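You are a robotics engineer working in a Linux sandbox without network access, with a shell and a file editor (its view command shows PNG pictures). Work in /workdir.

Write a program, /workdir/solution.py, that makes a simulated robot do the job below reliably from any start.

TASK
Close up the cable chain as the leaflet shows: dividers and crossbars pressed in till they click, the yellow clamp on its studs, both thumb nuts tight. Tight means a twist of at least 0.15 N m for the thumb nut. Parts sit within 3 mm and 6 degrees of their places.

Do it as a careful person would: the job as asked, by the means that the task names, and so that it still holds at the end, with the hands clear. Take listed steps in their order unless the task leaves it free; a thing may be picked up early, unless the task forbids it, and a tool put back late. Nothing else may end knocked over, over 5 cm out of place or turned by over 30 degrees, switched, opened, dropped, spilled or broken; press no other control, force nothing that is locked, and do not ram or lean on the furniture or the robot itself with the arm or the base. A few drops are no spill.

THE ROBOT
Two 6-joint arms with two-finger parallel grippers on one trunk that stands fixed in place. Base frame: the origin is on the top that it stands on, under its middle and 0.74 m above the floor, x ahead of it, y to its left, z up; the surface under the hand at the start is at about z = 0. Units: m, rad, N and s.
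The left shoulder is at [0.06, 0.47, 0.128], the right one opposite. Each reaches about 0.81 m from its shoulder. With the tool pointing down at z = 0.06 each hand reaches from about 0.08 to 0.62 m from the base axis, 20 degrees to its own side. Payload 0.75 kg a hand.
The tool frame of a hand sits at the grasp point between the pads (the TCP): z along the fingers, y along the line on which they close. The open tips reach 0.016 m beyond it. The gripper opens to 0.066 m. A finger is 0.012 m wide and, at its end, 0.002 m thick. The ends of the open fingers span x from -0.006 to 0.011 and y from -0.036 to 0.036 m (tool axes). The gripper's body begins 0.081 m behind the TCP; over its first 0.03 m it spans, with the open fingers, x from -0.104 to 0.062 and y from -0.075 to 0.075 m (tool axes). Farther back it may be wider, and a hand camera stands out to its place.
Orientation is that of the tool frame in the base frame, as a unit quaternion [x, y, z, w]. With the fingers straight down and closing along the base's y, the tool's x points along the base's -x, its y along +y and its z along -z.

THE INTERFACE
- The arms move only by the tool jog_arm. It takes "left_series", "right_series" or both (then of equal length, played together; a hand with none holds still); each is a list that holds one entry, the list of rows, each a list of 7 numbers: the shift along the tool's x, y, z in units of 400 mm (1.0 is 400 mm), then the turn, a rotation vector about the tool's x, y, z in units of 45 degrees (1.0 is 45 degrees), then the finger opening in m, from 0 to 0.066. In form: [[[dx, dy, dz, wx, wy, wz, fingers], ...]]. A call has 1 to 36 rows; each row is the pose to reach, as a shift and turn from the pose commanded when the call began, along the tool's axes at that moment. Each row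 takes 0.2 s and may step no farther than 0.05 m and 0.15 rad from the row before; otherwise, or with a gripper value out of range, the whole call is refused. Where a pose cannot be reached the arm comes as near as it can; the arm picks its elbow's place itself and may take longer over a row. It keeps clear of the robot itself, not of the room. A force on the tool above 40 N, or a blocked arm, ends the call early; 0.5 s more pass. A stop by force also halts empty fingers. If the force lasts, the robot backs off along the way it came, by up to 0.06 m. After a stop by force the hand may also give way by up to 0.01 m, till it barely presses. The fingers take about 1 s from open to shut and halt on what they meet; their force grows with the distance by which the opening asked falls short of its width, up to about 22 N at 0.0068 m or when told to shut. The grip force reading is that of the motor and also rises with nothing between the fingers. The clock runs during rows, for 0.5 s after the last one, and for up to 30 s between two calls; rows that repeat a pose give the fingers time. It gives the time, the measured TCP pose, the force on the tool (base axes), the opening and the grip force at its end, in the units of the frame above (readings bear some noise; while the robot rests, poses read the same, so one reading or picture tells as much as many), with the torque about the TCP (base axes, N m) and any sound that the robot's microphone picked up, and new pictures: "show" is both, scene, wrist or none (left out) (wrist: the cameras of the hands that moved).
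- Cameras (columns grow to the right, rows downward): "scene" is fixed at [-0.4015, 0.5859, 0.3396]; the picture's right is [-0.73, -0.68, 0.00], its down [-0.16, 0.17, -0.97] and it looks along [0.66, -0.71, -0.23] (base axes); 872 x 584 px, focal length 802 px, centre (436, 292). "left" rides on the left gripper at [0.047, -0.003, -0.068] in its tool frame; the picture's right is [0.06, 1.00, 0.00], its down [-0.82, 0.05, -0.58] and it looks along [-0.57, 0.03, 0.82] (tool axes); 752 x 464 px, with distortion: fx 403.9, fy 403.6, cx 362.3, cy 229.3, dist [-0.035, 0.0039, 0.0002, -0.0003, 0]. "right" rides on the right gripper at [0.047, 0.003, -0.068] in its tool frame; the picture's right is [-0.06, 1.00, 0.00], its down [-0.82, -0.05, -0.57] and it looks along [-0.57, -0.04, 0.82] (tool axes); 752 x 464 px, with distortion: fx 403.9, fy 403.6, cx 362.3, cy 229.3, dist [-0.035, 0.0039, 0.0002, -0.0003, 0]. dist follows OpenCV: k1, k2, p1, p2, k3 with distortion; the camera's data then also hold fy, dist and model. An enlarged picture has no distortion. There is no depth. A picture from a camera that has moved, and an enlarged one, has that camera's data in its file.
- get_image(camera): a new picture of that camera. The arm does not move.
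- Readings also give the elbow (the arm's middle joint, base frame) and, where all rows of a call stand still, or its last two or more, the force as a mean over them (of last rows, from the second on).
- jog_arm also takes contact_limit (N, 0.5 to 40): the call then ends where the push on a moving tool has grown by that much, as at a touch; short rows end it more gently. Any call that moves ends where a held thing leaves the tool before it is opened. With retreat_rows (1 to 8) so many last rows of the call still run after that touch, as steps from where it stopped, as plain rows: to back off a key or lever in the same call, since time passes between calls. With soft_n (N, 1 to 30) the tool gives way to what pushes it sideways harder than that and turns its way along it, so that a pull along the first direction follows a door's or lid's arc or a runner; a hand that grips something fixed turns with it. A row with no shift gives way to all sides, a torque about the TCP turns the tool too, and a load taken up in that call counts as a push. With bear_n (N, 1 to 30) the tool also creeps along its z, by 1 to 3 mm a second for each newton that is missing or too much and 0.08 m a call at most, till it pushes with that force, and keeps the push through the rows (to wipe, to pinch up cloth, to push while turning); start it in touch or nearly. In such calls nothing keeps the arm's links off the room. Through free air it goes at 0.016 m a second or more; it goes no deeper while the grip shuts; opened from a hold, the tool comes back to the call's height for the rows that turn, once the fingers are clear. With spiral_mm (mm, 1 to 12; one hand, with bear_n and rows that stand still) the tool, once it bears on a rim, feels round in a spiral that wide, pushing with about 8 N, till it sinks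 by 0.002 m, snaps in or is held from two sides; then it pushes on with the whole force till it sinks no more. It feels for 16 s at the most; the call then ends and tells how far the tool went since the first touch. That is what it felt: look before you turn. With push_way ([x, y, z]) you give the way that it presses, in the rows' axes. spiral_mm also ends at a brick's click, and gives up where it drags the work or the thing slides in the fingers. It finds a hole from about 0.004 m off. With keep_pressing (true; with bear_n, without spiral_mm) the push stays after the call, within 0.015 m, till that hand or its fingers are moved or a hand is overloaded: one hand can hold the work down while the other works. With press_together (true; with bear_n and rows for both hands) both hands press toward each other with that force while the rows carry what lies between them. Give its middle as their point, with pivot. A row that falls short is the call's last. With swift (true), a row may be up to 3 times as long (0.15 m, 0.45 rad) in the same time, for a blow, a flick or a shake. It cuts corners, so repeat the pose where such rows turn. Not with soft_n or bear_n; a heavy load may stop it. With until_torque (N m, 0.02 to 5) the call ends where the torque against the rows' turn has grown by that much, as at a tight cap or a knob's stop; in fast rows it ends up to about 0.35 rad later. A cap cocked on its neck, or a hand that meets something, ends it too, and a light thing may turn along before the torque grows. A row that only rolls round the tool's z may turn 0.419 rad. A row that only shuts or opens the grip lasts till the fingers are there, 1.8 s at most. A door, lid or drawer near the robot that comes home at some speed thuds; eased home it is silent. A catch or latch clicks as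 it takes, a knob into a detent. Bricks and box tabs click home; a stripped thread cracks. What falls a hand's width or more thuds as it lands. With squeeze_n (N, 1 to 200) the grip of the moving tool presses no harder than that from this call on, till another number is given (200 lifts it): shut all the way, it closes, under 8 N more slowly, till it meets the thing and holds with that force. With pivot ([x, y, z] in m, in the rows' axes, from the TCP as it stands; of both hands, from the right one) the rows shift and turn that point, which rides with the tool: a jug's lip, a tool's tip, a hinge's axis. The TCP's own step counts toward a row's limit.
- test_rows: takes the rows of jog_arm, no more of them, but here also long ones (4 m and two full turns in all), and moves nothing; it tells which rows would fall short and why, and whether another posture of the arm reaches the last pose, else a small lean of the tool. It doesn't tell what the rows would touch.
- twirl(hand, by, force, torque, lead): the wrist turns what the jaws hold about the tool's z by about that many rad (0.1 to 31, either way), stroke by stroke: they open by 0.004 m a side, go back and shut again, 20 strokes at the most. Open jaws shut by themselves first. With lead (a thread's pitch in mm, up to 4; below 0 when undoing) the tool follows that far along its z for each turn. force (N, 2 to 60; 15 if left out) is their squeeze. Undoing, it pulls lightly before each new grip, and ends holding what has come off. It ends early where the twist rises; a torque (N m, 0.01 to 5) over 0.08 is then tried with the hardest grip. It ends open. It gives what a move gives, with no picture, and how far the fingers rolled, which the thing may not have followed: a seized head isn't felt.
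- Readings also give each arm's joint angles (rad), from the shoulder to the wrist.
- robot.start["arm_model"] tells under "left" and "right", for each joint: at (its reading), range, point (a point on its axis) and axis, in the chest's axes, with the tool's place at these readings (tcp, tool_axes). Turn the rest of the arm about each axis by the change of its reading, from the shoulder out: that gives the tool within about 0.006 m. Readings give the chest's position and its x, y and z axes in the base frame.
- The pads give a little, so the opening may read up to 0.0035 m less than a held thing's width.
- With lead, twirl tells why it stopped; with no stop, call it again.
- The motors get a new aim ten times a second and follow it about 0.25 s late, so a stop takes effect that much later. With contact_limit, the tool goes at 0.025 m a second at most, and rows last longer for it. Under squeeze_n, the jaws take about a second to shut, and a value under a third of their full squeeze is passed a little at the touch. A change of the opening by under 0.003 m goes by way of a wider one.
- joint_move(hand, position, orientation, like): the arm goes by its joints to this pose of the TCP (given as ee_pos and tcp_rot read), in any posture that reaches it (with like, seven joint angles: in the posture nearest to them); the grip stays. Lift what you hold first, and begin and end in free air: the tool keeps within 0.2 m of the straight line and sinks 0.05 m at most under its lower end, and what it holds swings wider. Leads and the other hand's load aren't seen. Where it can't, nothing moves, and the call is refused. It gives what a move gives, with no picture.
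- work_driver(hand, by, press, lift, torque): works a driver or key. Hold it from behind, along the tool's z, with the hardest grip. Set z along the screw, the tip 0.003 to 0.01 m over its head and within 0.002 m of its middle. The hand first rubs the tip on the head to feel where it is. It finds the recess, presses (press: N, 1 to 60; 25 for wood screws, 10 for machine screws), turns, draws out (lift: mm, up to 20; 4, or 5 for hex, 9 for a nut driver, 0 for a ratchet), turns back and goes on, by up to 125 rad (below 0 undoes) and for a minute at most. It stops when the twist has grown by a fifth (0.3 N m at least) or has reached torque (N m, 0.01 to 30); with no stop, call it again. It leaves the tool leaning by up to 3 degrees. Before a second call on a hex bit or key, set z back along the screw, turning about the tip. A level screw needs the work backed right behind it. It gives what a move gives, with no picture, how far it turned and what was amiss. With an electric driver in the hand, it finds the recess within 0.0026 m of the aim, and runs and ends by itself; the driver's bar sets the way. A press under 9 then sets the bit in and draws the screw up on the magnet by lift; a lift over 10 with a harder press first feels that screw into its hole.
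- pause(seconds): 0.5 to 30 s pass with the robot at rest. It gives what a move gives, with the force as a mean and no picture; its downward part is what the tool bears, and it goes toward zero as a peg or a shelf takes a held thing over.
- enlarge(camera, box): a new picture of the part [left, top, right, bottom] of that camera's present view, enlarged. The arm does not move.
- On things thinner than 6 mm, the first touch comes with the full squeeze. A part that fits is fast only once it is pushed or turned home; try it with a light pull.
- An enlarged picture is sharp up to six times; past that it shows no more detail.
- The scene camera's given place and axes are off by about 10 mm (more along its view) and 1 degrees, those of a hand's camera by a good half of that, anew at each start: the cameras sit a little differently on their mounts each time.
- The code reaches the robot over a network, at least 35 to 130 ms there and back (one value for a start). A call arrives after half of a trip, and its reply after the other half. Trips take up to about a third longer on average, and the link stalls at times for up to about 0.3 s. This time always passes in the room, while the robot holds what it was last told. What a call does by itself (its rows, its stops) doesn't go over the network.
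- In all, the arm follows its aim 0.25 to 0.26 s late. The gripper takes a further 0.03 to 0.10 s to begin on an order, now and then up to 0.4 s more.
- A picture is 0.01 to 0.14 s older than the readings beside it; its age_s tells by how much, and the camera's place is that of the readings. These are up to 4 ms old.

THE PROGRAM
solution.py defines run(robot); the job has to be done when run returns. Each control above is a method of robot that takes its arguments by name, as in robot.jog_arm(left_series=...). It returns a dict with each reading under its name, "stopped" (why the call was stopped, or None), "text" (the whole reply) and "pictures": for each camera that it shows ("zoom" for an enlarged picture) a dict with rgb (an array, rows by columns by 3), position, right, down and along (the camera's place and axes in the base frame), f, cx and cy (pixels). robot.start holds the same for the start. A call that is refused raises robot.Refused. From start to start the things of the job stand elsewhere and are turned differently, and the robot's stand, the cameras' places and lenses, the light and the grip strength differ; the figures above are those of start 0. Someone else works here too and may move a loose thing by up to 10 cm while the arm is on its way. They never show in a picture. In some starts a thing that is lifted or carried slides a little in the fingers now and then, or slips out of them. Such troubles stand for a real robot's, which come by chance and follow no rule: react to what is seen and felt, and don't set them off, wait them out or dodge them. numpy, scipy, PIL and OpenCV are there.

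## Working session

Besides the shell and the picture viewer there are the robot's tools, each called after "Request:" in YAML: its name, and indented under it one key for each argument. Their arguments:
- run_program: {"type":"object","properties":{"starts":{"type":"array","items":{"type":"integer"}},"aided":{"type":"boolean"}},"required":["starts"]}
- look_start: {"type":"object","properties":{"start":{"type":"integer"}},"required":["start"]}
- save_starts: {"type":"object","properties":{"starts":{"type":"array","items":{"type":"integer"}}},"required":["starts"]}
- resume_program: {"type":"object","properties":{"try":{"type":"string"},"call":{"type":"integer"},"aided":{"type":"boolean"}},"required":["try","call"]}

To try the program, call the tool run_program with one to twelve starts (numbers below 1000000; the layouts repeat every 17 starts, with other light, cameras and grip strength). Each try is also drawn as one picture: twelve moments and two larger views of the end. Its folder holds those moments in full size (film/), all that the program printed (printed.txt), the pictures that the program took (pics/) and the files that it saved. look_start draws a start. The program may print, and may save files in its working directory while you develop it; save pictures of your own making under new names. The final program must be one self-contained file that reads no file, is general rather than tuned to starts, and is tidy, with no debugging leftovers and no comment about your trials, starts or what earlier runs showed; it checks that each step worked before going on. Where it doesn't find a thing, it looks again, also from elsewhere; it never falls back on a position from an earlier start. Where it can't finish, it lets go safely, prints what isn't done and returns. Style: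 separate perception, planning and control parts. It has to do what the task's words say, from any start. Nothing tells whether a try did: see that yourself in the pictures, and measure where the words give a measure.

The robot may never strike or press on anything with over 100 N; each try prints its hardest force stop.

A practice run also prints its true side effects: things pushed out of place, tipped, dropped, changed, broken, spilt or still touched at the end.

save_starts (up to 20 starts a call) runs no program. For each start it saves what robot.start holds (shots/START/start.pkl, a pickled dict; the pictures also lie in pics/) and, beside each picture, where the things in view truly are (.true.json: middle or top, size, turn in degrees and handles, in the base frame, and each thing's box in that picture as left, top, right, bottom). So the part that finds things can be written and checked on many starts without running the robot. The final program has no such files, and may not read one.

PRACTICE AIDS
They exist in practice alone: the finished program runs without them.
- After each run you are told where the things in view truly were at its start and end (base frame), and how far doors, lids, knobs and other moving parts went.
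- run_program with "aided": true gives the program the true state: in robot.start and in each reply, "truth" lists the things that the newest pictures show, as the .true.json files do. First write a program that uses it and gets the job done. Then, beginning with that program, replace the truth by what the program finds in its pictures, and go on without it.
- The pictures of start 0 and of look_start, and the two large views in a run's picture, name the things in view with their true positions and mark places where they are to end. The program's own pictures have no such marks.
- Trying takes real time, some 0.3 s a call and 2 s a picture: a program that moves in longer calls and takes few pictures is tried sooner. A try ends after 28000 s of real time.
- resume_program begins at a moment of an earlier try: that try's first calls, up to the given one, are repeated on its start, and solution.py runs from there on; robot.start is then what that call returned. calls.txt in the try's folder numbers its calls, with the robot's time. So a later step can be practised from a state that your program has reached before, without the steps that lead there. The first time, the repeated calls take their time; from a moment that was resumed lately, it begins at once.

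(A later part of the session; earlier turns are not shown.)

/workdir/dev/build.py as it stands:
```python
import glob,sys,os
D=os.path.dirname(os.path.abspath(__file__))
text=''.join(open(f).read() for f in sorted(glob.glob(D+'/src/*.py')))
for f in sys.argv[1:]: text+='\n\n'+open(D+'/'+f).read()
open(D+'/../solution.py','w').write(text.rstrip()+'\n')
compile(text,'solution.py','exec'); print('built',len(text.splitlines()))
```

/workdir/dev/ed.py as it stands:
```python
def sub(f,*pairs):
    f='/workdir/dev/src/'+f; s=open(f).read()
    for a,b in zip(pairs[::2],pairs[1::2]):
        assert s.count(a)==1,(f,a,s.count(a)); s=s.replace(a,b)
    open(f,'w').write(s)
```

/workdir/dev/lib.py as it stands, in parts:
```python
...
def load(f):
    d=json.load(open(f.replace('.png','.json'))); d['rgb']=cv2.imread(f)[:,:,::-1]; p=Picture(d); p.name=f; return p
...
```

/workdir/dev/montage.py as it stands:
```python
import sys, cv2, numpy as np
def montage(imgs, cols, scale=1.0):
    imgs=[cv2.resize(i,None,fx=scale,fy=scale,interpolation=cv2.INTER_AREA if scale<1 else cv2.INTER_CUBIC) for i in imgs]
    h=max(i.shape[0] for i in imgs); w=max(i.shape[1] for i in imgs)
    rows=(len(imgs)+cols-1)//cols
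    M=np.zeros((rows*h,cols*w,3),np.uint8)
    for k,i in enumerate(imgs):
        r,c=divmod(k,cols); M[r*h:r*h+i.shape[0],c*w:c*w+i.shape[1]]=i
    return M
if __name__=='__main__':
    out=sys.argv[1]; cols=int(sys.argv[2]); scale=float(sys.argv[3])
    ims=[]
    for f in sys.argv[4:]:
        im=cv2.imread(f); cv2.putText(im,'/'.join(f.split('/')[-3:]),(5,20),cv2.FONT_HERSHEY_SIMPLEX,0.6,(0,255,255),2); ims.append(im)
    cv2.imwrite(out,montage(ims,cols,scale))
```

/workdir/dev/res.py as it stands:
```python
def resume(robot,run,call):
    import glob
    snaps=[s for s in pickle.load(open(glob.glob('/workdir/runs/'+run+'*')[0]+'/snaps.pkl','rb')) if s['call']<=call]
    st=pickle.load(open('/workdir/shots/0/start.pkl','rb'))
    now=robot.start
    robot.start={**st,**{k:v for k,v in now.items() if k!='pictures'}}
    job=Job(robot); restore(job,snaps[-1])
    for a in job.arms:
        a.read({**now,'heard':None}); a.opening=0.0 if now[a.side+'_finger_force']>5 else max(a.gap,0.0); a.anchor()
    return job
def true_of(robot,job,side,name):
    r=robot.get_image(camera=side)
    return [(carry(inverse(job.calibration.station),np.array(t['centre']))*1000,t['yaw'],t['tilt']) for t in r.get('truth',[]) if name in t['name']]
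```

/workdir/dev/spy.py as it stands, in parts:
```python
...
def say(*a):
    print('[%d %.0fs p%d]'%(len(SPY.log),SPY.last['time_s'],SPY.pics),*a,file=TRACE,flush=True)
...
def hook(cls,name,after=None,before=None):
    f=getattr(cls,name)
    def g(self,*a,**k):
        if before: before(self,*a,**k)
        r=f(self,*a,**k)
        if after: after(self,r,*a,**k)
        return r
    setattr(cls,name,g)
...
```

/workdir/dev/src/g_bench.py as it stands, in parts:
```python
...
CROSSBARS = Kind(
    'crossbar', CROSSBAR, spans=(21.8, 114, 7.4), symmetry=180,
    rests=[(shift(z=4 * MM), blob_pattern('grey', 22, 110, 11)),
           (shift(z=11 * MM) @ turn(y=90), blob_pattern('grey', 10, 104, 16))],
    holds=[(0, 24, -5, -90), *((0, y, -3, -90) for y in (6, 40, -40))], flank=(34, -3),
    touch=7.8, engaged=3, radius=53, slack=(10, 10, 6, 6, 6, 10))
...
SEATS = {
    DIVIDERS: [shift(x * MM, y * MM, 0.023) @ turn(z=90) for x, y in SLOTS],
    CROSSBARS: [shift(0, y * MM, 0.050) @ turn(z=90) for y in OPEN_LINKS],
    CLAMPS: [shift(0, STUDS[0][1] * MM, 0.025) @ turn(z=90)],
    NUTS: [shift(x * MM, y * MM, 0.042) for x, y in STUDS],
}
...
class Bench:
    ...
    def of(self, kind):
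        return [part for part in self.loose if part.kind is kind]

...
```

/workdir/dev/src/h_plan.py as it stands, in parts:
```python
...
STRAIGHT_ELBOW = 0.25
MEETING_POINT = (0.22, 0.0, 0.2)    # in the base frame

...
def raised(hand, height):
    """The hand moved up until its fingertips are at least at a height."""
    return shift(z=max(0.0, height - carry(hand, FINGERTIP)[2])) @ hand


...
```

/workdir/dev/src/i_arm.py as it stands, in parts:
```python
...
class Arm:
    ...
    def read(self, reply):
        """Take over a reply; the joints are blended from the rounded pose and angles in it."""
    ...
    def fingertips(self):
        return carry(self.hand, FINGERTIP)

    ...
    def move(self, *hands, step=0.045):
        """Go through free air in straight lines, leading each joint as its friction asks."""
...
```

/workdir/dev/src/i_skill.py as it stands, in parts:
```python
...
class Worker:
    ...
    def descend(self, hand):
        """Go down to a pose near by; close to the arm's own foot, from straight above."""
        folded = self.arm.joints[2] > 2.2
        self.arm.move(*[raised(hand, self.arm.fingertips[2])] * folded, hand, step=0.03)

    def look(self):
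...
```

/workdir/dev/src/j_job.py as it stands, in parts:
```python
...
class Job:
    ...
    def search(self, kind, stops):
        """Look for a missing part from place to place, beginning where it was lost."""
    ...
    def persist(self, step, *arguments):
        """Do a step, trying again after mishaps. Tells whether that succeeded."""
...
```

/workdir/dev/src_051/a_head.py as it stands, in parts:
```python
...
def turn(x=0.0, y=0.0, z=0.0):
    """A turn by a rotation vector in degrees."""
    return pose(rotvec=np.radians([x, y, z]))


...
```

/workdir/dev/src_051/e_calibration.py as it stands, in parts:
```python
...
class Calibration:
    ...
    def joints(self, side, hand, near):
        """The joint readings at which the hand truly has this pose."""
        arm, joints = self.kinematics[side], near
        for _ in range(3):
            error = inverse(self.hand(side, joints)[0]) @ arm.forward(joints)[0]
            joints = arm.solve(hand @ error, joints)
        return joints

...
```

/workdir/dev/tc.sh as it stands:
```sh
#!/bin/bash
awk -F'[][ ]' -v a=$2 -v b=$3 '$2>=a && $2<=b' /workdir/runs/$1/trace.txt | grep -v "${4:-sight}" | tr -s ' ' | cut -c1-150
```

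```bash
cd /workdir/dev; sed -i 's/MEETING_POINT = (0.22, 0.0, 0.2)/MEETING_POINT = (0.25, 0.0, 0.2)/' src/h_plan.py; cat > x2.py <<'E'
def _show(w,r,*a):
    SPY.get_image(camera='scene'); say('TRUTH',true_of(SPY,JOB,w.arm.side,'cross')[:5])
hook(Worker,'take_over',_show)
def go(robot):
    job=resume(robot,'049_start225',414); arm=job.arms[0]; w=job.workers[arm]; job.busy=w
    seat=SEATS[CROSSBARS][4]; bar=job.bench.of(CROSSBARS)[0]; bar.placed=seat@turn(y=180); bar.astray=True
    print(job.persist(job.fit_part,CROSSBARS,seat))
E
python3 build.py spy.py res.py x2.py
```

```text
built 2548
```

Request:
resume_program:
  try: "049_start225"
  call: 414
  aided: true

```text
start 225: the program ran to its end; ended at 583 s after 4 calls; force stops 0; side effects: none; picture: runs/053_start225/film.png
truly, at the start (base frame, m): hose clamp middle [0.427, -0.059, 0.009], turned 0.0 degrees; hose divider middle [0.205, 0.135, 0.026], turned 0.0 degrees; hose divider middle [0.205, 0.091, 0.026], turned 0.0 degrees; hose divider middle [0.205, 0.047, 0.026], turned 0.0 degrees; hose divider middle [0.205, 0.003, 0.026], turned 0.0 degrees; hose divider middle [0.205, -0.041, 0.026], turned 0.0 degrees; hose divider middle [0.205, -0.085, 0.026], turned 0.0 degrees; crossbar middle [0.126, 0.343, 0.004], turned 11.0 degrees; crossbar middle [0.259, 0.356, 0.012], turned 0.0 degrees; crossbar middle [0.306, 0.356, 0.012], turned -2.0 degrees; crossbar middle [0.352, 0.358, 0.012], turned -1.0 degrees; crossbar middle [0.476, 0.34, 0.004], turned -10.0 degrees; thumb nut middle [0.118, -0.039, 0.008], turned -16.0 degrees; cable chain leaflet middle [0.591, -0.024, 0.133], turned -90.0 degrees
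truly, at the end (base frame, m): hose clamp middle [0.427, -0.059, 0.009], turned 0.0 degrees; hose divider middle [0.372, 0.115, 0.023], turned -90.0 degrees; hose divider middle [0.338, 0.115, 0.023], turned 90.0 degrees; hose divider middle [0.372, -0.005, 0.023], turned 90.0 degrees; hose divider middle [0.338, -0.005, 0.023], turned -90.0 degrees; hose divider middle [0.372, -0.125, 0.023], turned 90.0 degrees; crossbar middle [0.354, 0.115, 0.05], turned -90.0 degrees; crossbar middle [0.355, 0.055, 0.05], turned -90.0 degrees; crossbar middle [0.355, -0.125, 0.05], turned -90.0 degrees; crossbar middle [0.355, -0.065, 0.05], turned 90.0 degrees; crossbar middle [0.355, -0.005, 0.05], turned 90.0 degrees; thumb nut middle [0.292, -0.293, 0.008], turned -153.0 degrees; thumb nut middle [0.118, -0.039, 0.008], turned -16.0 degrees; cable chain leaflet middle [0.591, -0.024, 0.133], turned -90.0 degrees
CRASH TypeError("can't multiply sequence by non-int of type 'numpy.bool'")
calls 4 pics 1 cpu 11
```

```bash
cd /workdir/dev; cat > _e.py <<'E'
from ed import sub
sub('i_skill.py','''        folded = self.arm.joints[2] > 2.2
        self.arm.move(*[raised(hand, self.arm.fingertips[2])] * folded, hand, step=0.03)
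''','''        above = [raised(hand, self.arm.fingertips[2])] if self.arm.joints[2] > 2.2 else []
        self.arm.move(*above, hand, step=0.03)
''')
E
python3 _e.py; python3 build.py spy.py res.py x2.py
```

```text
built 2548
```

Request:
resume_program:
  try: "049_start225"
  call: 414
  aided: true

```text
start 225: the program ran to its end; ended at 660 s after 57 calls; force stops 0; side effects: none; picture: runs/054_start225/film.png
truly, at the start (base frame, m): hose clamp middle [0.427, -0.059, 0.009], turned 0.0 degrees; hose divider middle [0.205, 0.135, 0.026], turned 0.0 degrees; hose divider middle [0.205, 0.091, 0.026], turned 0.0 degrees; hose divider middle [0.205, 0.047, 0.026], turned 0.0 degrees; hose divider middle [0.205, 0.003, 0.026], turned 0.0 degrees; hose divider middle [0.205, -0.041, 0.026], turned 0.0 degrees; hose divider middle [0.205, -0.085, 0.026], turned 0.0 degrees; crossbar middle [0.126, 0.343, 0.004], turned 11.0 degrees; crossbar middle [0.259, 0.356, 0.012], turned 0.0 degrees; crossbar middle [0.306, 0.356, 0.012], turned -2.0 degrees; crossbar middle [0.352, 0.358, 0.012], turned -1.0 degrees; crossbar middle [0.476, 0.34, 0.004], turned -10.0 degrees; thumb nut middle [0.118, -0.039, 0.008], turned -16.0 degrees; cable chain leaflet middle [0.591, -0.024, 0.133], turned -90.0 degrees
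truly, at the end (base frame, m): hose clamp middle [0.427, -0.059, 0.009], turned 0.0 degrees; hose divider middle [0.372, 0.115, 0.023], turned -90.0 degrees; hose divider middle [0.338, 0.115, 0.023], turned 90.0 degrees; hose divider middle [0.372, -0.005, 0.023], turned 90.0 degrees; hose divider middle [0.338, -0.005, 0.023], turned -90.0 degrees; hose divider middle [0.372, -0.125, 0.023], turned 90.0 degrees; crossbar middle [0.355, 0.115, 0.05], turned 90.0 degrees; crossbar middle [0.355, 0.055, 0.05], turned -90.0 degrees; crossbar middle [0.355, -0.125, 0.05], turned -90.0 degrees; crossbar middle [0.355, -0.065, 0.05], turned 90.0 degrees; crossbar middle [0.355, -0.005, 0.05], turned 90.0 degrees; thumb nut middle [0.292, -0.293, 0.008], turned -153.0 degrees; thumb nut middle [0.118, -0.039, 0.008], turned -16.0 degrees; cable chain leaflet middle [0.591, -0.024, 0.133], turned -90.0 degrees
True
calls 57 pics 10 cpu 16
```

```bash
cd /workdir/dev; ./tc.sh 054_start225 0 200 "sight\|NONE" | head -70
```

```text
[2 572s p0] ===== crossbar [ 0. 90. 50.]
[2 572s p0] approach left cost 0.0 margin 6 final False part [ 0. 90. 50.] hold [-0. 34. 3.] OVERTURNED
[3 583s p0] move l off [-0.2 -1.2 -0.4] bias [ 1. -4. 3. 2. -2. 0.]
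[4 583s p1] fit crossbar 0.80 130 at [-3.3 90.2 51.4] change [-0.2 3.3 -1.4 1.9 1.7 -0. ]
[5 585s p1] move l off [-1.9 -0.4 2.6] bias [-1. -2. 3. 2. -3. -0.]
[6 585s p2] fit crossbar 0.80 158 at [-3. 90.3 50.4] change [-0.2 -0.2 1. -0.4 -2.7 -0. ]
[7 586s p2] move l off [0.2 0.4 1.3] bias [-1. 0. 1. 2. -3. -2.]
[8 587s p2] sink 2.3 0N tips [31. 90. 48.3] F [-1.9 1.2 2.5]
[11 590s p2] move l off [ 0.5 -0.3 -2.2] bias [-1. -1. 1. 2. -1. -2.]
[11 590s p2] picked gap 21.1 [-0.3 0. -0.5 -0. -0.1 -0. ]
[12 596s p2] move l off [-0. 0.5 1.4] bias [-0. 1. 0. 2. -1. -2.]
[13 601s p2] move r off [ 0.3 -0.8 -0.4] bias [-1. 0. -1. 2. 1. 1.]
[14 602s p2] move r off [ 0.6 -2.1 1.2] bias [ 1. 2. -3. 1. -1. 2.]
[15 603s p2] move r off [-0.5 -0.4 0.1] bias [ 1. 2. -3. 1. -1. 2.]
[16 605s p2] TOOK OVER gap 20.8 21.1 [ 0.2 0.1 0.1 0.3 0.1 -0.1] [ 1.1 0.1 2.3 2.6 0.9 -1.1] [ 0.9 0.2 2.2 2.3 1. -1. ]
[18 605s p4] TRUTH [(array([-140.7, -18.8, 204.4]), 140.0, 89), (array([-1.5, 31.5, 51.8]), -90.0, 0), (array([ -1.3, -148.5, 51.6]), -90.0, 0), (arra
[20 608s p4] move l off [-0.4 -0.1 1.3] bias [-1. 3. 1. 4. 2. -3.]
[21 613s p4] move l off [-0. 0.2 -1.7] bias [ 1. 1. 1. 2. 2. -0.]
[21 613s p4] lay_down
[22 619s p4] move r off [-1.3 2.6 -0.2] bias [-1. 1. -1. 0. 0. -1.]
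[23 619s p5] fit crossbar 0.79 278 at [-150.5 2.6 34.6] change [ 0.1 -0.8 -0.2 -1.9 0.5 0.3]
[24 620s p5] move r off [ 0.5 1.4 -0. ] bias [-1. 0. 0. 1. 1. -2.]
[25 621s p5] sink 3.1 1N load [ 0.2 0.6 0.1 -0.1 -0. -0.1] F [-1.4 -4.5 4.4]
[25 621s p5] release
[28 624s p5] move r off [-0.2 -1. -1.3] bias [-1. -0. -1. 1. 2. -2.]
[29 628s p5] move r off [ 0.8 -0.9 0.2] bias [-1. -1. -0. 1. 2. -2.]
[29 628s p5] approach left cost 1.4 margin 6 final True part [-149.8 0.6 15.1] hold [-0. 24. -5.] yaw -0>0 lean 0
[30 632s p5] move l off [-1.8 0.6 -0.5] bias [-0. 2. 1. 2. 2. -2.]
[31 632s p6] fit crossbar 0.62 166 at [-149.3 0.8 15.2] change [ 0.2 -0.5 0. 0. 0.2 -0.1]
[32 634s p6] move l off [-0.7 0.2 -1.2] bias [-1. 1. 1. 2. 2. -2.]
[33 634s p7] fit crossbar 0.62 249 at [-149.2 0.8 15.1] change [ 0. -0. -0.1 -0.1 0. 0. ]
[34 636s p7] move l off [-0.8 0.3 -0.2] bias [-1. 1. 0. 2. 2. -2.]
[37 639s p7] move l off [-0.2 1. -2.4] bias [-1. -0. -1. 2. 2. -2.]
[37 639s p7] picked gap 21.1 [-0.9 0. 0.7 0. -0.2 0. ]
[38 642s p7] move l off [-0.2 -1.4 1.3] bias [-1. -1. 3. 2. -1. -2.]
[39 642s p8] fit crossbar 0.91 241 at [ 0.2 88.3 85.4] change [-0.3 -0.7 1. -1. -0.1 -0.7]
[40 643s p8] move l off [1.1 0.3 0.3] bias [-1. -2. 3. 2. -2. -2.]
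[41 643s p9] fit crossbar 0.95 295 at [ 1.1 90.2 63.2] change [-0. -0. -0. 0. 0.1 0. ]
[44 646s p9] aim 3 calls [ 0.2 -0.2 0.3]
[45 647s p9] sink 7.9 0N load [-0.3 -0.1 5.4 0.4 0.7 0.2] F [-2.1 2.4 1.4]
[46 648s p9] sink 3.0 3N load [-0.4 0.2 2.6 0.6 0.8 0.1] F [-0.3 -0.1 5.2]
[46 648s p9] release
[49 651s p9] move l off [-0.9 1.5 -1.5] bias [-0. -1. 1. 2. -1. -2.]
[49 651s p9] inspect
[50 652s p9] move l off [-0.4 1.4 -0.6] bias [ 0. 0. 1. 2. 1. -1.]
[51 652s p10] fit crossbar 0.97 225 at [-0.5 90. 52. ] change [-0.2 0.1 -0.6 -0.6 1. -0. ]
[51 652s p10] press_on
[52 655s p10] move l off [-1.6 0.8 1.2] bias [ 0. 2. -1. 1. 1. -0.]
[54 657s p10] aim 1 calls [-0.3 0. -0. ]
[55 658s p10] sink 9.2 0N tips [-0.2 89.8 56.3] F [-1.8 2.1 2.2]
[56 659s p10] ! heard: snap
[56 659s p10] sink 1.0 6N tips [-0.4 89.8 54.3] F [0.3 0.4 6.3]
[57 660s p10] move l off [ 0.3 0.1 -1.6] bias [ 0. -0. 1. 1. -2. -0.]
```

```bash
cd /workdir/runs/054_start225/pics; ls *.png | tail -12; python3 ../../../dev/montage.py /tmp/m.png 2 0.9 $(ls *scene.png | tail -1) $(ls *right.png | tail -2 | head -1)
```

```text
456_left.png
460_left.png
462_left.png
474_scene.png
475_right.png
480_right.png
488_left.png
490_left.png
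497_left.png
499_left.png
509_left.png
```

View /tmp/m.png

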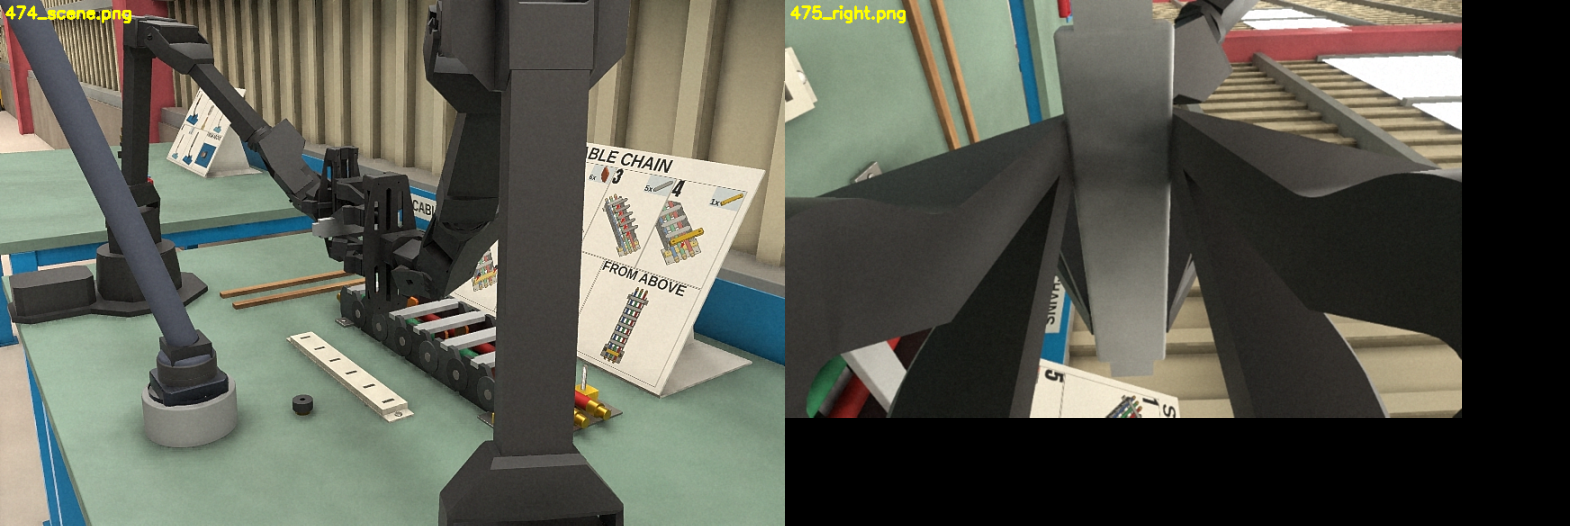

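```bash
cd /workdir/dev; cat > x2.py <<'E'
def go(robot):
    t=robot.start['time_s']; run,call=('049_start217',310) if t>440 else ('049_start220',266)
    job=resume(robot,run,call)
    for seat in job.open_seats[CROSSBARS]: print(job.persist(job.fit_part,CROSSBARS,seat))
E
python3 build.py spy.py res.py x2.py
```

```text
built 2545
```

Request:
resume_program:
  try: "049_start217"
  call: 310

```text
start 217: the program ran to its end; ended at 774 s after 208 calls; force stops 0; side effects: none; picture: runs/055_start217/film.png
truly, at the start (base frame, m): hose clamp middle [0.354, -0.321, 0.009], turned -51.0 degrees; hose divider middle [0.205, 0.135, 0.026], turned 0.0 degrees; hose divider middle [0.205, 0.091, 0.026], turned 0.0 degrees; hose divider middle [0.205, 0.047, 0.026], turned 0.0 degrees; hose divider middle [0.205, 0.003, 0.026], turned 0.0 degrees; hose divider middle [0.205, -0.041, 0.026], turned 0.0 degrees; hose divider middle [0.205, -0.085, 0.026], turned 0.0 degrees; crossbar middle [0.175, 0.278, 0.008], turned 22.0 degrees; crossbar middle [0.248, 0.358, 0.012], turned 0.0 degrees; crossbar middle [0.286, 0.354, 0.012], turned 0.0 degrees; crossbar middle [0.352, 0.358, 0.012], turned -1.0 degrees; crossbar middle [0.53, 0.219, 0.004], turned -4.0 degrees; thumb nut middle [0.261, -0.256, 0.008], turned 166.0 degrees; thumb nut middle [0.072, -0.087, 0.008], turned 166.0 degrees; cable chain leaflet middle [0.59, -0.071, 0.133], turned -89.0 degrees
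truly, at the end (base frame, m): hose clamp middle [0.354, -0.321, 0.009], turned -51.0 degrees; hose divider middle [0.372, 0.115, 0.023], turned -90.0 degrees; hose divider middle [0.338, 0.115, 0.023], turned -91.0 degrees; hose divider middle [0.338, -0.125, 0.023], turned -90.0 degrees; hose divider middle [0.372, -0.005, 0.023], turned 90.0 degrees; hose divider middle [0.338, -0.005, 0.023], turned 90.0 degrees; hose divider middle [0.372, -0.125, 0.023], turned 90.0 degrees; crossbar middle [0.355, 0.115, 0.05], turned -90.0 degrees; crossbar middle [0.355, 0.055, 0.05], turned -90.0 degrees; crossbar middle [0.355, -0.125, 0.05], turned 90.0 degrees; crossbar middle [0.355, -0.005, 0.05], turned 90.0 degrees; crossbar middle [0.355, -0.065, 0.05], turned 90.0 degrees; thumb nut middle [0.261, -0.256, 0.008], turned 166.0 degrees; thumb nut middle [0.072, -0.087, 0.008], turned 166.0 degrees; cable chain leaflet middle [0.59, -0.071, 0.133], turned -89.0 degrees
a crossbar is not where it was
the crossbar does not go in
the crossbar does not go home
True
calls 208 pics 31 cpu 51
```

Request:
resume_program:
  try: "049_start220"
  call: 266

```text
start 220: the program ran to its end; ended at 484 s after 106 calls; force stops 0; side effects: none; picture: runs/056_start220/film.png
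truly, at the start (base frame, m): hose clamp middle [0.446, -0.299, 0.009], turned -160.0 degrees; hose divider middle [0.155, 0.185, 0.026], turned 0.0 degrees; hose divider middle [0.155, 0.141, 0.026], turned 0.0 degrees; hose divider middle [0.155, 0.097, 0.026], turned 0.0 degrees; hose divider middle [0.155, 0.053, 0.026], turned 0.0 degrees; hose divider middle [0.155, 0.009, 0.026], turned 0.0 degrees; hose divider middle [0.155, -0.035, 0.026], turned 0.0 degrees; crossbar middle [0.072, 0.318, 0.004], turned 24.0 degrees; crossbar middle [0.198, 0.408, 0.012], turned 0.0 degrees; crossbar middle [0.242, 0.403, 0.012], turned 1.0 degrees; crossbar middle [0.302, 0.408, 0.012], turned -1.0 degrees; crossbar middle [0.423, 0.367, 0.004], turned -13.0 degrees; thumb nut middle [0.37, -0.235, 0.008], turned 99.0 degrees; thumb nut middle [0.394, -0.027, 0.008], turned -125.0 degrees; cable chain leaflet middle [0.55, 0.009, 0.133], turned -89.0 degrees
truly, at the end (base frame, m): hose clamp middle [0.446, -0.299, 0.009], turned -160.0 degrees; hose divider middle [0.322, 0.165, 0.023], turned -90.0 degrees; hose divider middle [0.288, 0.165, 0.023], turned 90.0 degrees; hose divider middle [0.288, -0.075, 0.023], turned -90.0 degrees; hose divider middle [0.322, 0.045, 0.023], turned -90.0 degrees; hose divider middle [0.288, 0.045, 0.023], turned 89.0 degrees; hose divider middle [0.322, -0.075, 0.023], turned 90.0 degrees; crossbar middle [0.305, 0.105, 0.05], turned -90.0 degrees; crossbar middle [0.305, 0.165, 0.05], turned -90.0 degrees; crossbar middle [0.305, 0.045, 0.05], turned -90.0 degrees; crossbar middle [0.305, -0.015, 0.05], turned -90.0 degrees; crossbar middle [0.305, -0.075, 0.05], turned 90.0 degrees; thumb nut middle [0.37, -0.235, 0.008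], turned 99.0 degrees; cable chain leaflet middle [0.55, 0.009, 0.133], turned -89.0 degrees
True
the fingers do not get around the crossbar
True
calls 106 pics 14 cpu 10
```

```bash
cd /workdir/dev; ./tc.sh 055_start217 0 300 "sight\|NONE\|move\|aim\|sink" | head -70;  ./tc.sh 056_start220 0 300 "sight\|NONE\|move\|aim\|sink\|press_on\|inspect\|release" | head -70
```

```text
[2 464s p0] ===== crossbar [ 0. 90. 50.]
[6 464s p0] approach left cost 2.0 margin 6 final True part [-180.1 252.7 7.6] hold [ 0. 6. -3.] yaw -64>0 lean 10
[8 467s p1] MISHAP a crossbar is not where it was
[8 467s p1] RECOVER
[12 474s p1] ===== crossbar [ 0. 90. 50.]
[12 474s p1] SEARCH crossbar [-180.1 252.7 7.6]
[14 479s p2] found crossbar [-178.6 255.5 14.8 -7.4 90.9 24.2] tilt 90
[14 479s p2] approach left cost 0.1 margin 6 final False part [-178.6 255.5 14.8] hold [-3. 34. -0.] OVERTURNED
[16 497s p3] fit crossbar 0.93 101 at [-178.4 256.3 17.3] change [-2.3 1.2 0.5 0.1 -2.5 -3.6]
[18 498s p4] fit crossbar 0.93 92 at [-178.1 255.1 16.1] change [ 1. -1.4 -0.2 0. -0.7 2.1]
[22 504s p4] picked gap 7.0 [-0.6 0. 1.3 0. -0. 0. ]
[27 519s p4] TOOK OVER gap 21.1 7.0 [ 2.5 2.2 -0.5 0. 0.1 0.2] [ 0.9 0.2 1.6 0.6 0.8 -2.5] [ 1. 0.1 1.8 0.6 0.7 -2.5]
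[30 528s p4] lay_down
[32 536s p5] fit crossbar 0.60 277 at [-149.9 -45.4 35.5] change [-0.8 0.4 1.6 0.2 -0.2 -2. ]
[34 539s p5] release
[38 547s p5] approach left cost 0.3 margin 6 final True part [-148.9 -44.4 21. ] hold [-0. 24. -5.] yaw -0>0 lean 0
[40 550s p6] fit crossbar 0.60 151 at [-149.1 -44.2 15.2] change [ 0.1 0.2 -5.8 0.2 1.5 0.4]
[42 553s p7] fit crossbar 0.59 223 at [-148.9 -44.2 14.9] change [ 0. -0.2 -0.2 0.1 0.1 0. ]
[47 559s p7] picked gap 20.9 [0.3 0. 1.5 0. 0.2 0. ]
[49 561s p8] fit crossbar 0.89 247 at [ 0.4 90.5 85. ] change [ 0.3 -0.1 1.1 -1.5 -0.4 0.6]
[51 563s p9] fit crossbar 0.95 271 at [ 0.8 89.6 62.7] change [ 0. 0. 0.1 -0.1 -0.2 -0. ]
[55 566s p10] fit crossbar 0.89 254 at [-0.9 91. 63. ] change [-0.1 0.1 1.8 -4.2 0.1 -0.3]
[61 572s p11] fit crossbar 0.83 254 at [-0.8 89.4 62.6] change [-0. -0. -0.7 1.3 0. -0.1]
[67 577s p12] fit crossbar 0.88 258 at [ 0.5 89.8 64.9] change [-0. 0. 0.9 -1.7 0.1 -0.1]
[73 583s p13] fit crossbar 0.80 265 at [ 0.4 90.8 63.1] change [-0. -0. -0.1 0.2 0.3 -0. ]
[77 586s p14] fit crossbar 0.73 223 at [ 1.3 89.4 63.4] change [-0.1 0. 0.2 -0.6 0.2 -0.2]
[80 590s p14] MISHAP the crossbar does not go in
[80 590s p14] RECOVER
[80 590s p14] lay_down
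[82 593s p15] fit crossbar 0.75 260 at [-150.3 -43.5 34.4] change [-0.1 -0.2 -0.9 -0.3 0.3 -0.1]
[84 596s p15] release
[91 603s p15] ===== crossbar [ 0. 90. 50.]
[91 603s p15] approach left cost 1.9 margin 6 final True part [-149.9 -42.8 14.3] hold [-0. 24. -5.] yaw -180>0 lean 0
[93 611s p16] fit crossbar 0.73 163 at [-149.9 -42.8 14.8] change [-0. 0.1 0.5 -0.7 -0.1 0. ]
[95 613s p17] fit crossbar 0.67 237 at [-149.7 -42.9 15.1] change [-0.1 -0.2 0.3 -0. 1.7 0. ]
[99 618s p17] picked gap 20.9 [-0.3 0. 0.3 0. 0.1 0. ]
[101 625s p18] fit crossbar 0.78 228 at [ 1.8 88.9 84.8] change [ 0.1 -0.8 1. -2. 0. 0.1]
[103 627s p19] fit crossbar 0.95 280 at [ 0.2 90.5 62.4] change [-0. 0. -0.1 0.1 0.1 0. ]
[108 632s p19] release
[111 635s p19] inspect
[113 637s p20] fit crossbar 0.83 202 at [-1.1 90. 50.9] change [-0.1 -0.4 -1.8 -0.4 0.6 0.3]
[113 637s p20] press_on
[125 650s p20] inspect
[127 652s p21] fit crossbar 0.85 217 at [-1.4 90.3 50.9] change [ 0.3 0.3 -0. -0.3 0.4 -0.2]
[127 652s p21] press_on
[138 664s p21] inspect
[140 666s p22] fit crossbar 0.85 161 at [-1.1 90.2 52.4] change [-0.1 -0.2 1.5 -3.1 -0.4 -0.1]
[140 666s p22] press_on
[150 678s p22] inspect
[152 680s p23] fit crossbar 0.78 173 at [-3.5 90.4 51.4] change [ 0.2 2.5 -0.9 1.9 -1.9 0. ]
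[152 680s p23] MISHAP the crossbar does not go home
[152 680s p23] RECOVER
[156 683s p23] ===== crossbar [ 0. 90. 50.]
[156 683s p23] approach left cost 0.0 margin 6 final False part [-3.5 90.4 51.4] hold [-0. 34. 3.] OVERTURNED
[158 696s p24] fit crossbar 0.83 147 at [-3.6 90.3 52. ] change [ 0.1 0. -0.6 0.3 0.8 0. ]
[160 697s p25] fit crossbar 0.81 154 at [-2.5 90.2 50.8] change [ 0.1 -1. 1.1 -0.7 1.6 -0.1]
[164 702s p25] picked gap 20.9 [ 0.9 0. 1. 0. -0. -0. ]
[169 717s p25] TOOK OVER gap 20.9 20.9 [-0.6 -0.9 -0.4 -0. -0.4 0. ] [ 1.1 0.1 2.3 2.5 0.9 -1.2] [ 0.9 0.2 2.2 2.4 1. -1.1]
[172 724s p25] lay_down
[174 731s p26] fit crossbar 0.76 337 at [-151.3 -45.1 32.3] change [-0. 0.6 -0.8 -0.3 -0.5 -0.1]
[176 734s p26] release
[180 742s p26] approach left cost 1.2 margin 6 final True part [-150.9 -44.2 15.2] hold [-0. 24. -5.] yaw -0>0 lean 0
[182 745s p27] fit crossbar 0.63 165 at [-150.9 -44.2 15.2] change [-0.1 -0. 0. -0.2 -0. 0. ]
[184 748s p28] fit crossbar 0.61 234 at [-150.9 -44.3 15.3] change [-0.1 -0. 0.1 -0. 0.9 0. ]
[188 753s p28] picked gap 20.9 [ 0.3 0. -1.9 0. -0. 0. ]
[190 755s p29] fit crossbar 0.96 261 at [ 0.8 90.1 84.9] change [-0.3 -0.2 0.7 -1.1 -0.3 -0.7]
[192 757s p30] fit crossbar 0.94 277 at [-1. 90.7 63.6] change [ 0. 0. 0. 0. -0.2 0. ]
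[198 763s p30] release
[201 766s p30] inspect
[203 767s p31] fit crossbar 0.98 236 at [-0.4 90. 51.9] change [-0.2 -0.4 -0.4 -0.1 1.2 -0.3]
[2 384s p0] ===== crossbar [ 0. 30. 50.]
[3 384s p0] self-collision [-242.4 264.4 12.4]
[5 384s p0] self-collision [-106.1 352.7 16.7]
[7 384s p0] approach left cost 1.9 margin 6 final True part [-233.8 244.8 1.2] hold [-0. 24. -5.] yaw -66>180 lean 10
[9 388s p1] fit crossbar 0.97 235 at [-233.3 240.5 2.3] change [-1.3 -4.1 1.1 -2.5 -0.1 -0.1]
[11 390s p2] fit crossbar 0.89 306 at [-233.6 240.5 3.8] change [-0.2 0. 1.5 0.7 0.7 -0.1]
[15 394s p2] way out [ 8. -18.3 0. ]
[17 397s p2] picked gap 20.9 [0.3 0. 2.9 0. 0.1 0. ]
[19 403s p3] fit crossbar 0.91 333 at [ 1.6 31.7 85. ] change [-0.3 0.2 0.8 0.7 0.1 -0.7]
[21 404s p4] fit crossbar 0.94 342 at [ 0.6 30.3 63.1] change [ 0. -0. -0. -0. -0.5 0. ]
[30 412s p5] fit crossbar 0.95 254 at [ 0.3 30.3 51.2] change [ 0.1 1.3 -0.8 0.2 0.1 0.1]
[36 420s p5] ! heard: snap
[37 421s p5] ===== crossbar [ 0. 90. 50.]
[38 421s p5] self-collision [-106.1 352.7 16.7]
[39 421s p5] approach left cost 2.0 margin 6 final True part [-105.8 330.9 6.5] hold [-0. 24. -5.] yaw 90>0 lean 0
[42 432s p6] fit crossbar 0.79 243 at [-107.3 333.3 10.8] change [-1.3 2.3 4.4 2.7 1.9 0.4]
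[43 433s p6] ! left hand out of reach, approached as far as the arm can: row 3 (row 3: the arm would meet the robot's body; short by 0.005 m and 0.0 r
[45 434s p7] fit crossbar 0.77 328 at [-107.1 333. 11.5] change [ 0.1 -0.3 0.7 -0.2 -0.1 -0.1]
[46 435s p7] ! left hand out of reach, approached as far as the arm can: row 1 (row 1: the arm would meet the robot's body; short by 0.005 m and 0.0 r
[48 437s p7] ! left hand out of reach, approached as far as the arm can: row 2 (row 2: the arm would meet the robot's body; short by 0.01 m and 0.052 
[50 438s p7] MISHAP the fingers do not get around the crossbar
[50 438s p7] RECOVER
[54 442s p7] ===== crossbar [ 0. 90. 50.]
[55 442s p7] self-collision [-107.2 354.4 22.7]
[56 442s p7] self-collision [-107.3 311.4 22.3]
[57 442s p7] self-collision [-107.2 357.2 22.9]
[58 442s p7] self-collision [-107.3 308.6 22.5]
[59 442s p7] self-collision [-107.2 351.6 22. ]
[60 442s p7] self-collision [-107.3 314.1 21.6]
[61 442s p7] self-collision [-107.3 336.4 24.5]
[62 442s p7] self-collision [-107.3 329.4 24.5]
[63 442s p7] self-collision [-107.3 339.2 24.7]
[64 442s p7] self-collision [-107.3 326.5 24.6]
[65 442s p7] self-collision [-107.3 333.6 23.8]
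[66 442s p7] self-collision [-107.3 332.1 23.8]
[67 442s p7] self-collision [-107.2 360. 22.6]
[68 442s p7] approach left cost 2.5 margin 6 final True part [-107.1 333. 11.5] hold [-0. 24. -5.] yaw 90>0 lean -20
[70 446s p8] fit crossbar 0.75 167 at [-106.8 333.6 10.6] change [ 0.3 0.6 -0.9 -0.2 0.2 0.1]
[72 448s p9] fit crossbar 0.70 266 at [-106.6 332.3 11.8] change [ 0.2 -1.3 1.2 -0.4 -0.4 -0. ]
[77 454s p9] picked gap 20.9 [-1.1 -0. 3.9 -0. -0.1 0. ]
[79 458s p10] fit crossbar 0.82 172 at [ 0.7 88.6 82.2] change [ 0.1 -0.4 0.1 0.6 -0.3 0.3]
[81 460s p11] fit crossbar 0.81 197 at [ 1. 89.1 63.2] change [ 0. -0.1 0.1 -0.2 0.2 0. ]
[86 464s p12] fit crossbar 0.81 195 at [ 0.9 90.9 64.4] change [-0. 0. -0. 0. -0.1 -0. ]
[92 469s p13] fit crossbar 0.81 197 at [-0.5 91.6 63.1] change [ 0. -0. 0. -0. -0.2 -0. ]
[101 477s p14] fit crossbar 0.88 197 at [ 0.2 90.1 51.2] change [ 0.3 -0.2 -0.4 -0.4 -0. -0.1]
[105 483s p14] ! heard: snap
```

```bash
cd /workdir/dev; python3 - <<'E'
import pickle,glob,numpy as np
L=pickle.load(open('/workdir/runs/056_start220/log.pkl','rb'))
for k in (3,4,5,6,7,38,39,55,56,57,68): print(k,L[k-1][0],L[k-1][2]['text'][:330])
E
./tc.sh 055_start217 47 80 "sight\|NONE\|move"
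```

```text
3 test_rows left hand would fall short: row 7, 8 (row 7: the arm would meet the robot's body; short by 0.019 m and 0.0 rad; no clear posture reaches the last pose from here; it does with the tool turned by [0.244, 0.105, 0.017] rad about the base axes)
4 test_rows left hand would fall short: row 4, 5, 6, 7, 8 (row 4: joint 6 at its end (1 is at the shoulder); short by 0.016 m and 1.134 rad; no clear posture reaches the last pose from here; it does with the tool turned by [0.105, -0.244, 0.0] rad about the base axes)
5 test_rows left hand would fall short: row 7, 8 (row 7: the arm would meet the robot's body; short by 0.006 m and 0.0 rad; no clear posture reaches the last pose from here; it does with the tool turned by [0.017, 0.262, 0.0] rad about the base axes)
6 test_rows every row is in reach
7 test_rows every row is in reach
38 test_rows left hand would fall short: row 7, 8 (row 7: the arm would meet the robot's body; short by 0.007 m and 0.0 rad; no clear posture reaches the last pose from here; it does with the tool turned by [0.017, 0.262, 0.0] rad about the base axes)
39 test_rows left hand would fall short: row 4, 5, 6, 7, 8 (row 4: joint 6 at its end (1 is at the shoulder); short by 0.024 m and 1.92 rad; no clear posture reaches the last pose from here; it does with the tool turned by [-0.175, 0.192, 0.0] rad about the base axes)
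55 test_rows left hand would fall short: row 6, 7, 8 (row 6: the arm would meet the robot's body; short by 0.03 m and 0.0 rad; no clear posture reaches the last pose from here)
56 test_rows left hand would fall short: row 6, 7, 8 (row 6: the arm would meet the robot's body; short by 0.004 m and 0.0 rad; no clear posture reaches the last pose from here; it does with the tool turned by [0.017, 0.524, 0.017] rad about the base axes)
57 test_rows left hand would fall short: row 6, 7, 8 (row 6: the arm would meet the robot's body; short by 0.034 m and 0.0 rad; no clear posture reaches the last pose from here)
68 test_rows every row is in reach
[47 559s p7] picked gap 20.9 [0.3 0. 1.5 0. 0.2 0. ]
[49 561s p8] fit crossbar 0.89 247 at [ 0.4 90.5 85. ] change [ 0.3 -0.1 1.1 -1.5 -0.4 0.6]
[51 563s p9] fit crossbar 0.95 271 at [ 0.8 89.6 62.7] change [ 0. 0. 0.1 -0.1 -0.2 -0. ]
[51 563s p9] aim 0 calls [0.4 0.2 0. ]
[52 564s p9] sink 7.9 0N load [ 0.5 -0.1 7.5 0.7 -0.1 0.1] F [-0.8 1.7 4.7]
[53 565s p9] sink 3.0 3N load [0.5 0.2 5.3 0.9 0. 0.1] F [-1.2 1.3 5.5]
[55 566s p10] fit crossbar 0.89 254 at [-0.9 91. 63. ] change [-0.1 0.1 1.8 -4.2 0.1 -0.3]
[57 569s p10] aim 2 calls [-0. -0.4 -0.1]
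[58 570s p10] sink 9.1 0N load [-0.2 0.2 5.7 0.7 -3.5 -0.1] F [-3.9 4.3 0.7]
[59 571s p10] sink 3.0 3N load [-0.6 0.3 3.1 0.9 -3.3 -0. ] F [-0.7 0.5 4.8]
[61 572s p11] fit crossbar 0.83 254 at [-0.8 89.4 62.6] change [-0. -0. -0.7 1.3 0. -0.1]
[63 574s p11] aim 2 calls [ 0.1 -0.2 -0.1]
[64 575s p11] sink 8.4 0N load [ 1.3 -0.1 9.9 -0.1 1.2 -0.1] F [-1.6 2.3 5. ]
[65 576s p11] sink 3.0 3N load [ 1.3 0. 9.8 -0.1 1.2 -0. ] F [0.1 0.2 5.1]
[67 577s p12] fit crossbar 0.88 258 at [ 0.5 89.8 64.9] change [-0. 0. 0.9 -1.7 0.1 -0.1]
[69 580s p12] aim 2 calls [-0.1 0.2 0. ]
[70 581s p12] sink 10.5 0N load [-1. 0.5 7.5 0.4 -1.2 0.1] F [ 1. -0.1 2.6]
[71 582s p12] sink 3.0 3N load [-1.2 0.4 4.9 0.6 -1. 0.1] F [ 1.8 -1.7 2.1]
[73 583s p13] fit crossbar 0.80 265 at [ 0.4 90.8 63.1] change [-0. -0. -0.1 0.2 0.3 -0. ]
[73 583s p13] aim 0 calls [-0.1 0.4 0. ]
[74 584s p13] sink 8.3 0N load [-0.5 0.7 7. 0.4 0.8 -0.1] F [-4.3 4.3 1.9]
[75 585s p13] sink 3.0 3N load [-1.2 0.4 3.7 0.6 1.1 0.1] F [-0.9 1.1 2.5]
[77 586s p14] fit crossbar 0.73 223 at [ 1.3 89.4 63.4] change [-0.1 0. 0.2 -0.6 0.2 -0.2]
[78 588s p14] aim 1 calls [ 0.4 0.5 -0.1]
[79 589s p14] sink 9.0 0N load [ 0.9 -0.6 8.2 -0.2 -0.3 -0.1] F [-1.4 2. 4.7]
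[80 590s p14] sink 3.0 3N load [ 1. -0.6 7.9 -0.2 -0.2 -0.1] F [ 1.9 -1. 10.4]
[80 590s p14] MISHAP the crossbar does not go in
[80 590s p14] RECOVER
[80 590s p14] lay_down
```

```bash
cd /workdir/dev; cat > t53.py <<'E'
import glob,re,sys,numpy as np,collections
kind=sys.argv[1]; cnt=collections.Counter()
for d in sorted(sum([glob.glob('/workdir/runs/%s*/trace.txt'%a) for a in sys.argv[2:]],[])):
    L=open(d).read().split('\n'); k=''; seq=[]; prev=None; ap=''; aim=''
    def flush():
        global seq
        if seq and k==kind:
            cnt[len(seq)]+=1
            if len(seq)>1: print(d.split('/')[-2][:3],d.split('start')[-1].split('/')[0],ap,*seq)
        seq=[]
    for l in L:
        l=re.sub(' +',' ',l).replace('[ ','[')
        if '=====' in l: flush(); k=l.split('===== ')[1][:3]
        if 'approach' in l and 'cost' in l: flush(); ap=l.split()[0][1:]+l.split()[4][0]+' '+l[l.index('yaw'):] if 'yaw' in l else ''
        m=re.search(r'sink \S+ (\d+)N load \[(.*?)\] F \[(.*)\]',l)
        if m:
            v=np.array(m.group(2).split(),float); F=np.array(m.group(3).split(),float)
            if m.group(1)=='0': prev=v
            if m.group(1)=='3': seq.append('(%.1f,%.1f,y%.1f|%.1f>%.1f F%.0f)'%(prev[0],prev[1],prev[5],prev[2],v[2],F[2]))
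    flush()
print(sorted(cnt.items()))
E
python3 t53.py cro 046 049 05 | cut -c1-250
```

```text
046 214 270r yaw 180>0 lean 0 (-1.0,0.0,y-0.0|7.8>6.4 F9) (0.4,-0.7,y0.3|5.4>3.8 F7) (1.3,0.1,y-0.3|7.0>3.2 F6) (-0.5,-0.6,y-0.0|6.4>4.1 F6) (0.2,-0.1,y0.1|3.8>1.1 F5)
046 215 231r yaw 0>180 lean 0 (-0.6,-1.4,y0.0|6.0>5.7 F6) (0.5,-0.5,y0.0|6.1>0.7 F2)
046 215 316l yaw 53>0 lean 0 (-0.7,0.6,y-0.2|6.4>5.8 F6) (-0.3,0.1,y-0.3|5.3>0.7 F7)
046 216 176r yaw 0>0 lean 0 (1.2,1.1,y-0.2|7.0>6.6 F8) (0.5,0.6,y0.0|7.3>2.2 F2)
046 216 275l yaw -88>0 lean 0 (0.5,0.7,y-0.1|7.0>4.4 F4) (-1.2,0.8,y0.1|7.5>7.3 F7) (0.5,-0.4,y0.1|5.5>2.5 F3)
046 216 317l yaw 89>0 lean -10 (1.7,0.8,y-0.1|8.1>6.7 F5) (1.1,0.5,y-0.2|7.1>6.9 F7) (0.7,-0.2,y0.0|4.7>1.2 F4)
049 217 204l yaw -93>0 lean -20 (-0.3,-0.4,y0.2|7.4>7.3 F8) (0.7,-0.2,y0.1|4.8>2.3 F5)
049 218 146r yaw 118>0 lean -20 (-0.7,0.3,y-0.3|7.4>6.4 F6) (-0.4,0.1,y0.1|6.0>5.6 F8) (1.2,0.1,y0.1|3.7>0.8 F5)
049 218 205r yaw 0>180 lean 0 (0.6,-0.5,y-0.0|6.6>4.4 F6) (0.1,0.0,y0.1|6.1>2.0 F4)
049 219 231r yaw -0>180 lean 0 (0.4,-0.2,y-0.4|7.2>5.7 F4) (0.0,-1.2,y-0.2|7.0>6.3 F5) (2.1,0.3,y-0.0|8.0>8.0 F6) (-1.3,-0.1,y-0.0|7.7>6.2 F5) (-0.3,-0.2,y-0.1|6.8>3.5 F3) (-0.1,-1.1,y0.0|6.8>4.6 F6)
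049 219 365l yaw -102>0 lean -10 (-0.4,0.2,y-0.0|6.2>3.0 F5) (0.2,0.7,y-0.1|6.8>4.4 F5) (0.5,-0.2,y-0.3|5.8>2.3 F4)
049 220 163l yaw -101>0 lean -20 (0.3,0.1,y0.1|7.7>4.8 F6) (-0.2,-0.7,y-0.1|7.4>0.8 F1)
049 222 172r yaw -180>0 lean 0 (-0.4,-0.3,y-0.2|6.0>3.6 F3) (0.2,0.3,y-0.1|7.2>2.4 F-1)
049 222 318l yaw -76>0 lean 0 (3.8,2.7,y0.0|12.3>12.1 F8) (-0.5,-1.3,y0.2|8.2>8.2 F8) (1.8,-1.4,y-0.0|8.9>8.9 F7) (-0.1,-0.0,y0.3|7.2>4.1 F2) (-0.1,-0.2,y-0.1|8.1>7.7 F7) (0.1,-1.7,y0.2|8.3>8.1 F4)
049 223 238r yaw -0>180 lean 0 (0.2,-0.3,y0.5|6.5>4.8 F5) (-0.1,-0.6,y0.5|7.1>5.2 F6) (1.0,0.2,y0.4|7.3>7.0 F10) (-1.4,0.5,y0.2|7.2>5.8 F4) (-0.2,1.0,y0.1|8.2>4.3 F2) (-0.1,-1.6,y0.0|6.3>5.7 F6)
049 223 409l yaw -65>0 lean 0 (0.8,-0.1,y-0.3|9.0>7.5 F7) (0.2,0.1,y-0.4|6.6>2.6 F3)
049 224 298l yaw 54>0 lean 0 (1.6,-0.7,y0.0|7.7>4.7 F6) (-0.6,-0.1,y-0.2|3.9>2.7 F9)
049 225 344l yaw 6>0 lean 0 (-0.0,0.1,y0.0|5.8>3.4 F4) (-0.7,0.8,y-0.3|7.5>7.0 F7) (0.4,0.1,y0.2|6.2>3.0 F1)
055 217 38l yaw -0>0 lean 0 (0.5,-0.1,y0.1|7.5>5.3 F6) (-0.2,0.2,y-0.1|5.7>3.1 F5) (1.3,-0.1,y-0.1|9.9>9.8 F5) (-1.0,0.5,y0.1|7.5>4.9 F2) (-0.5,0.7,y-0.1|7.0>3.7 F2) (0.9,-0.6,y-0.1|8.2>7.9 F10)
056 220 68l yaw 90>0 lean -20 (-0.1,-0.0,y0.2|5.8>3.5 F3) (-0.1,0.7,y-0.3|6.4>6.0 F7) (0.8,-0.1,y-0.3|5.8>1.6 F1)
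[(1, 46), (2, 9), (3, 6), (5, 1), (6, 4)]
```

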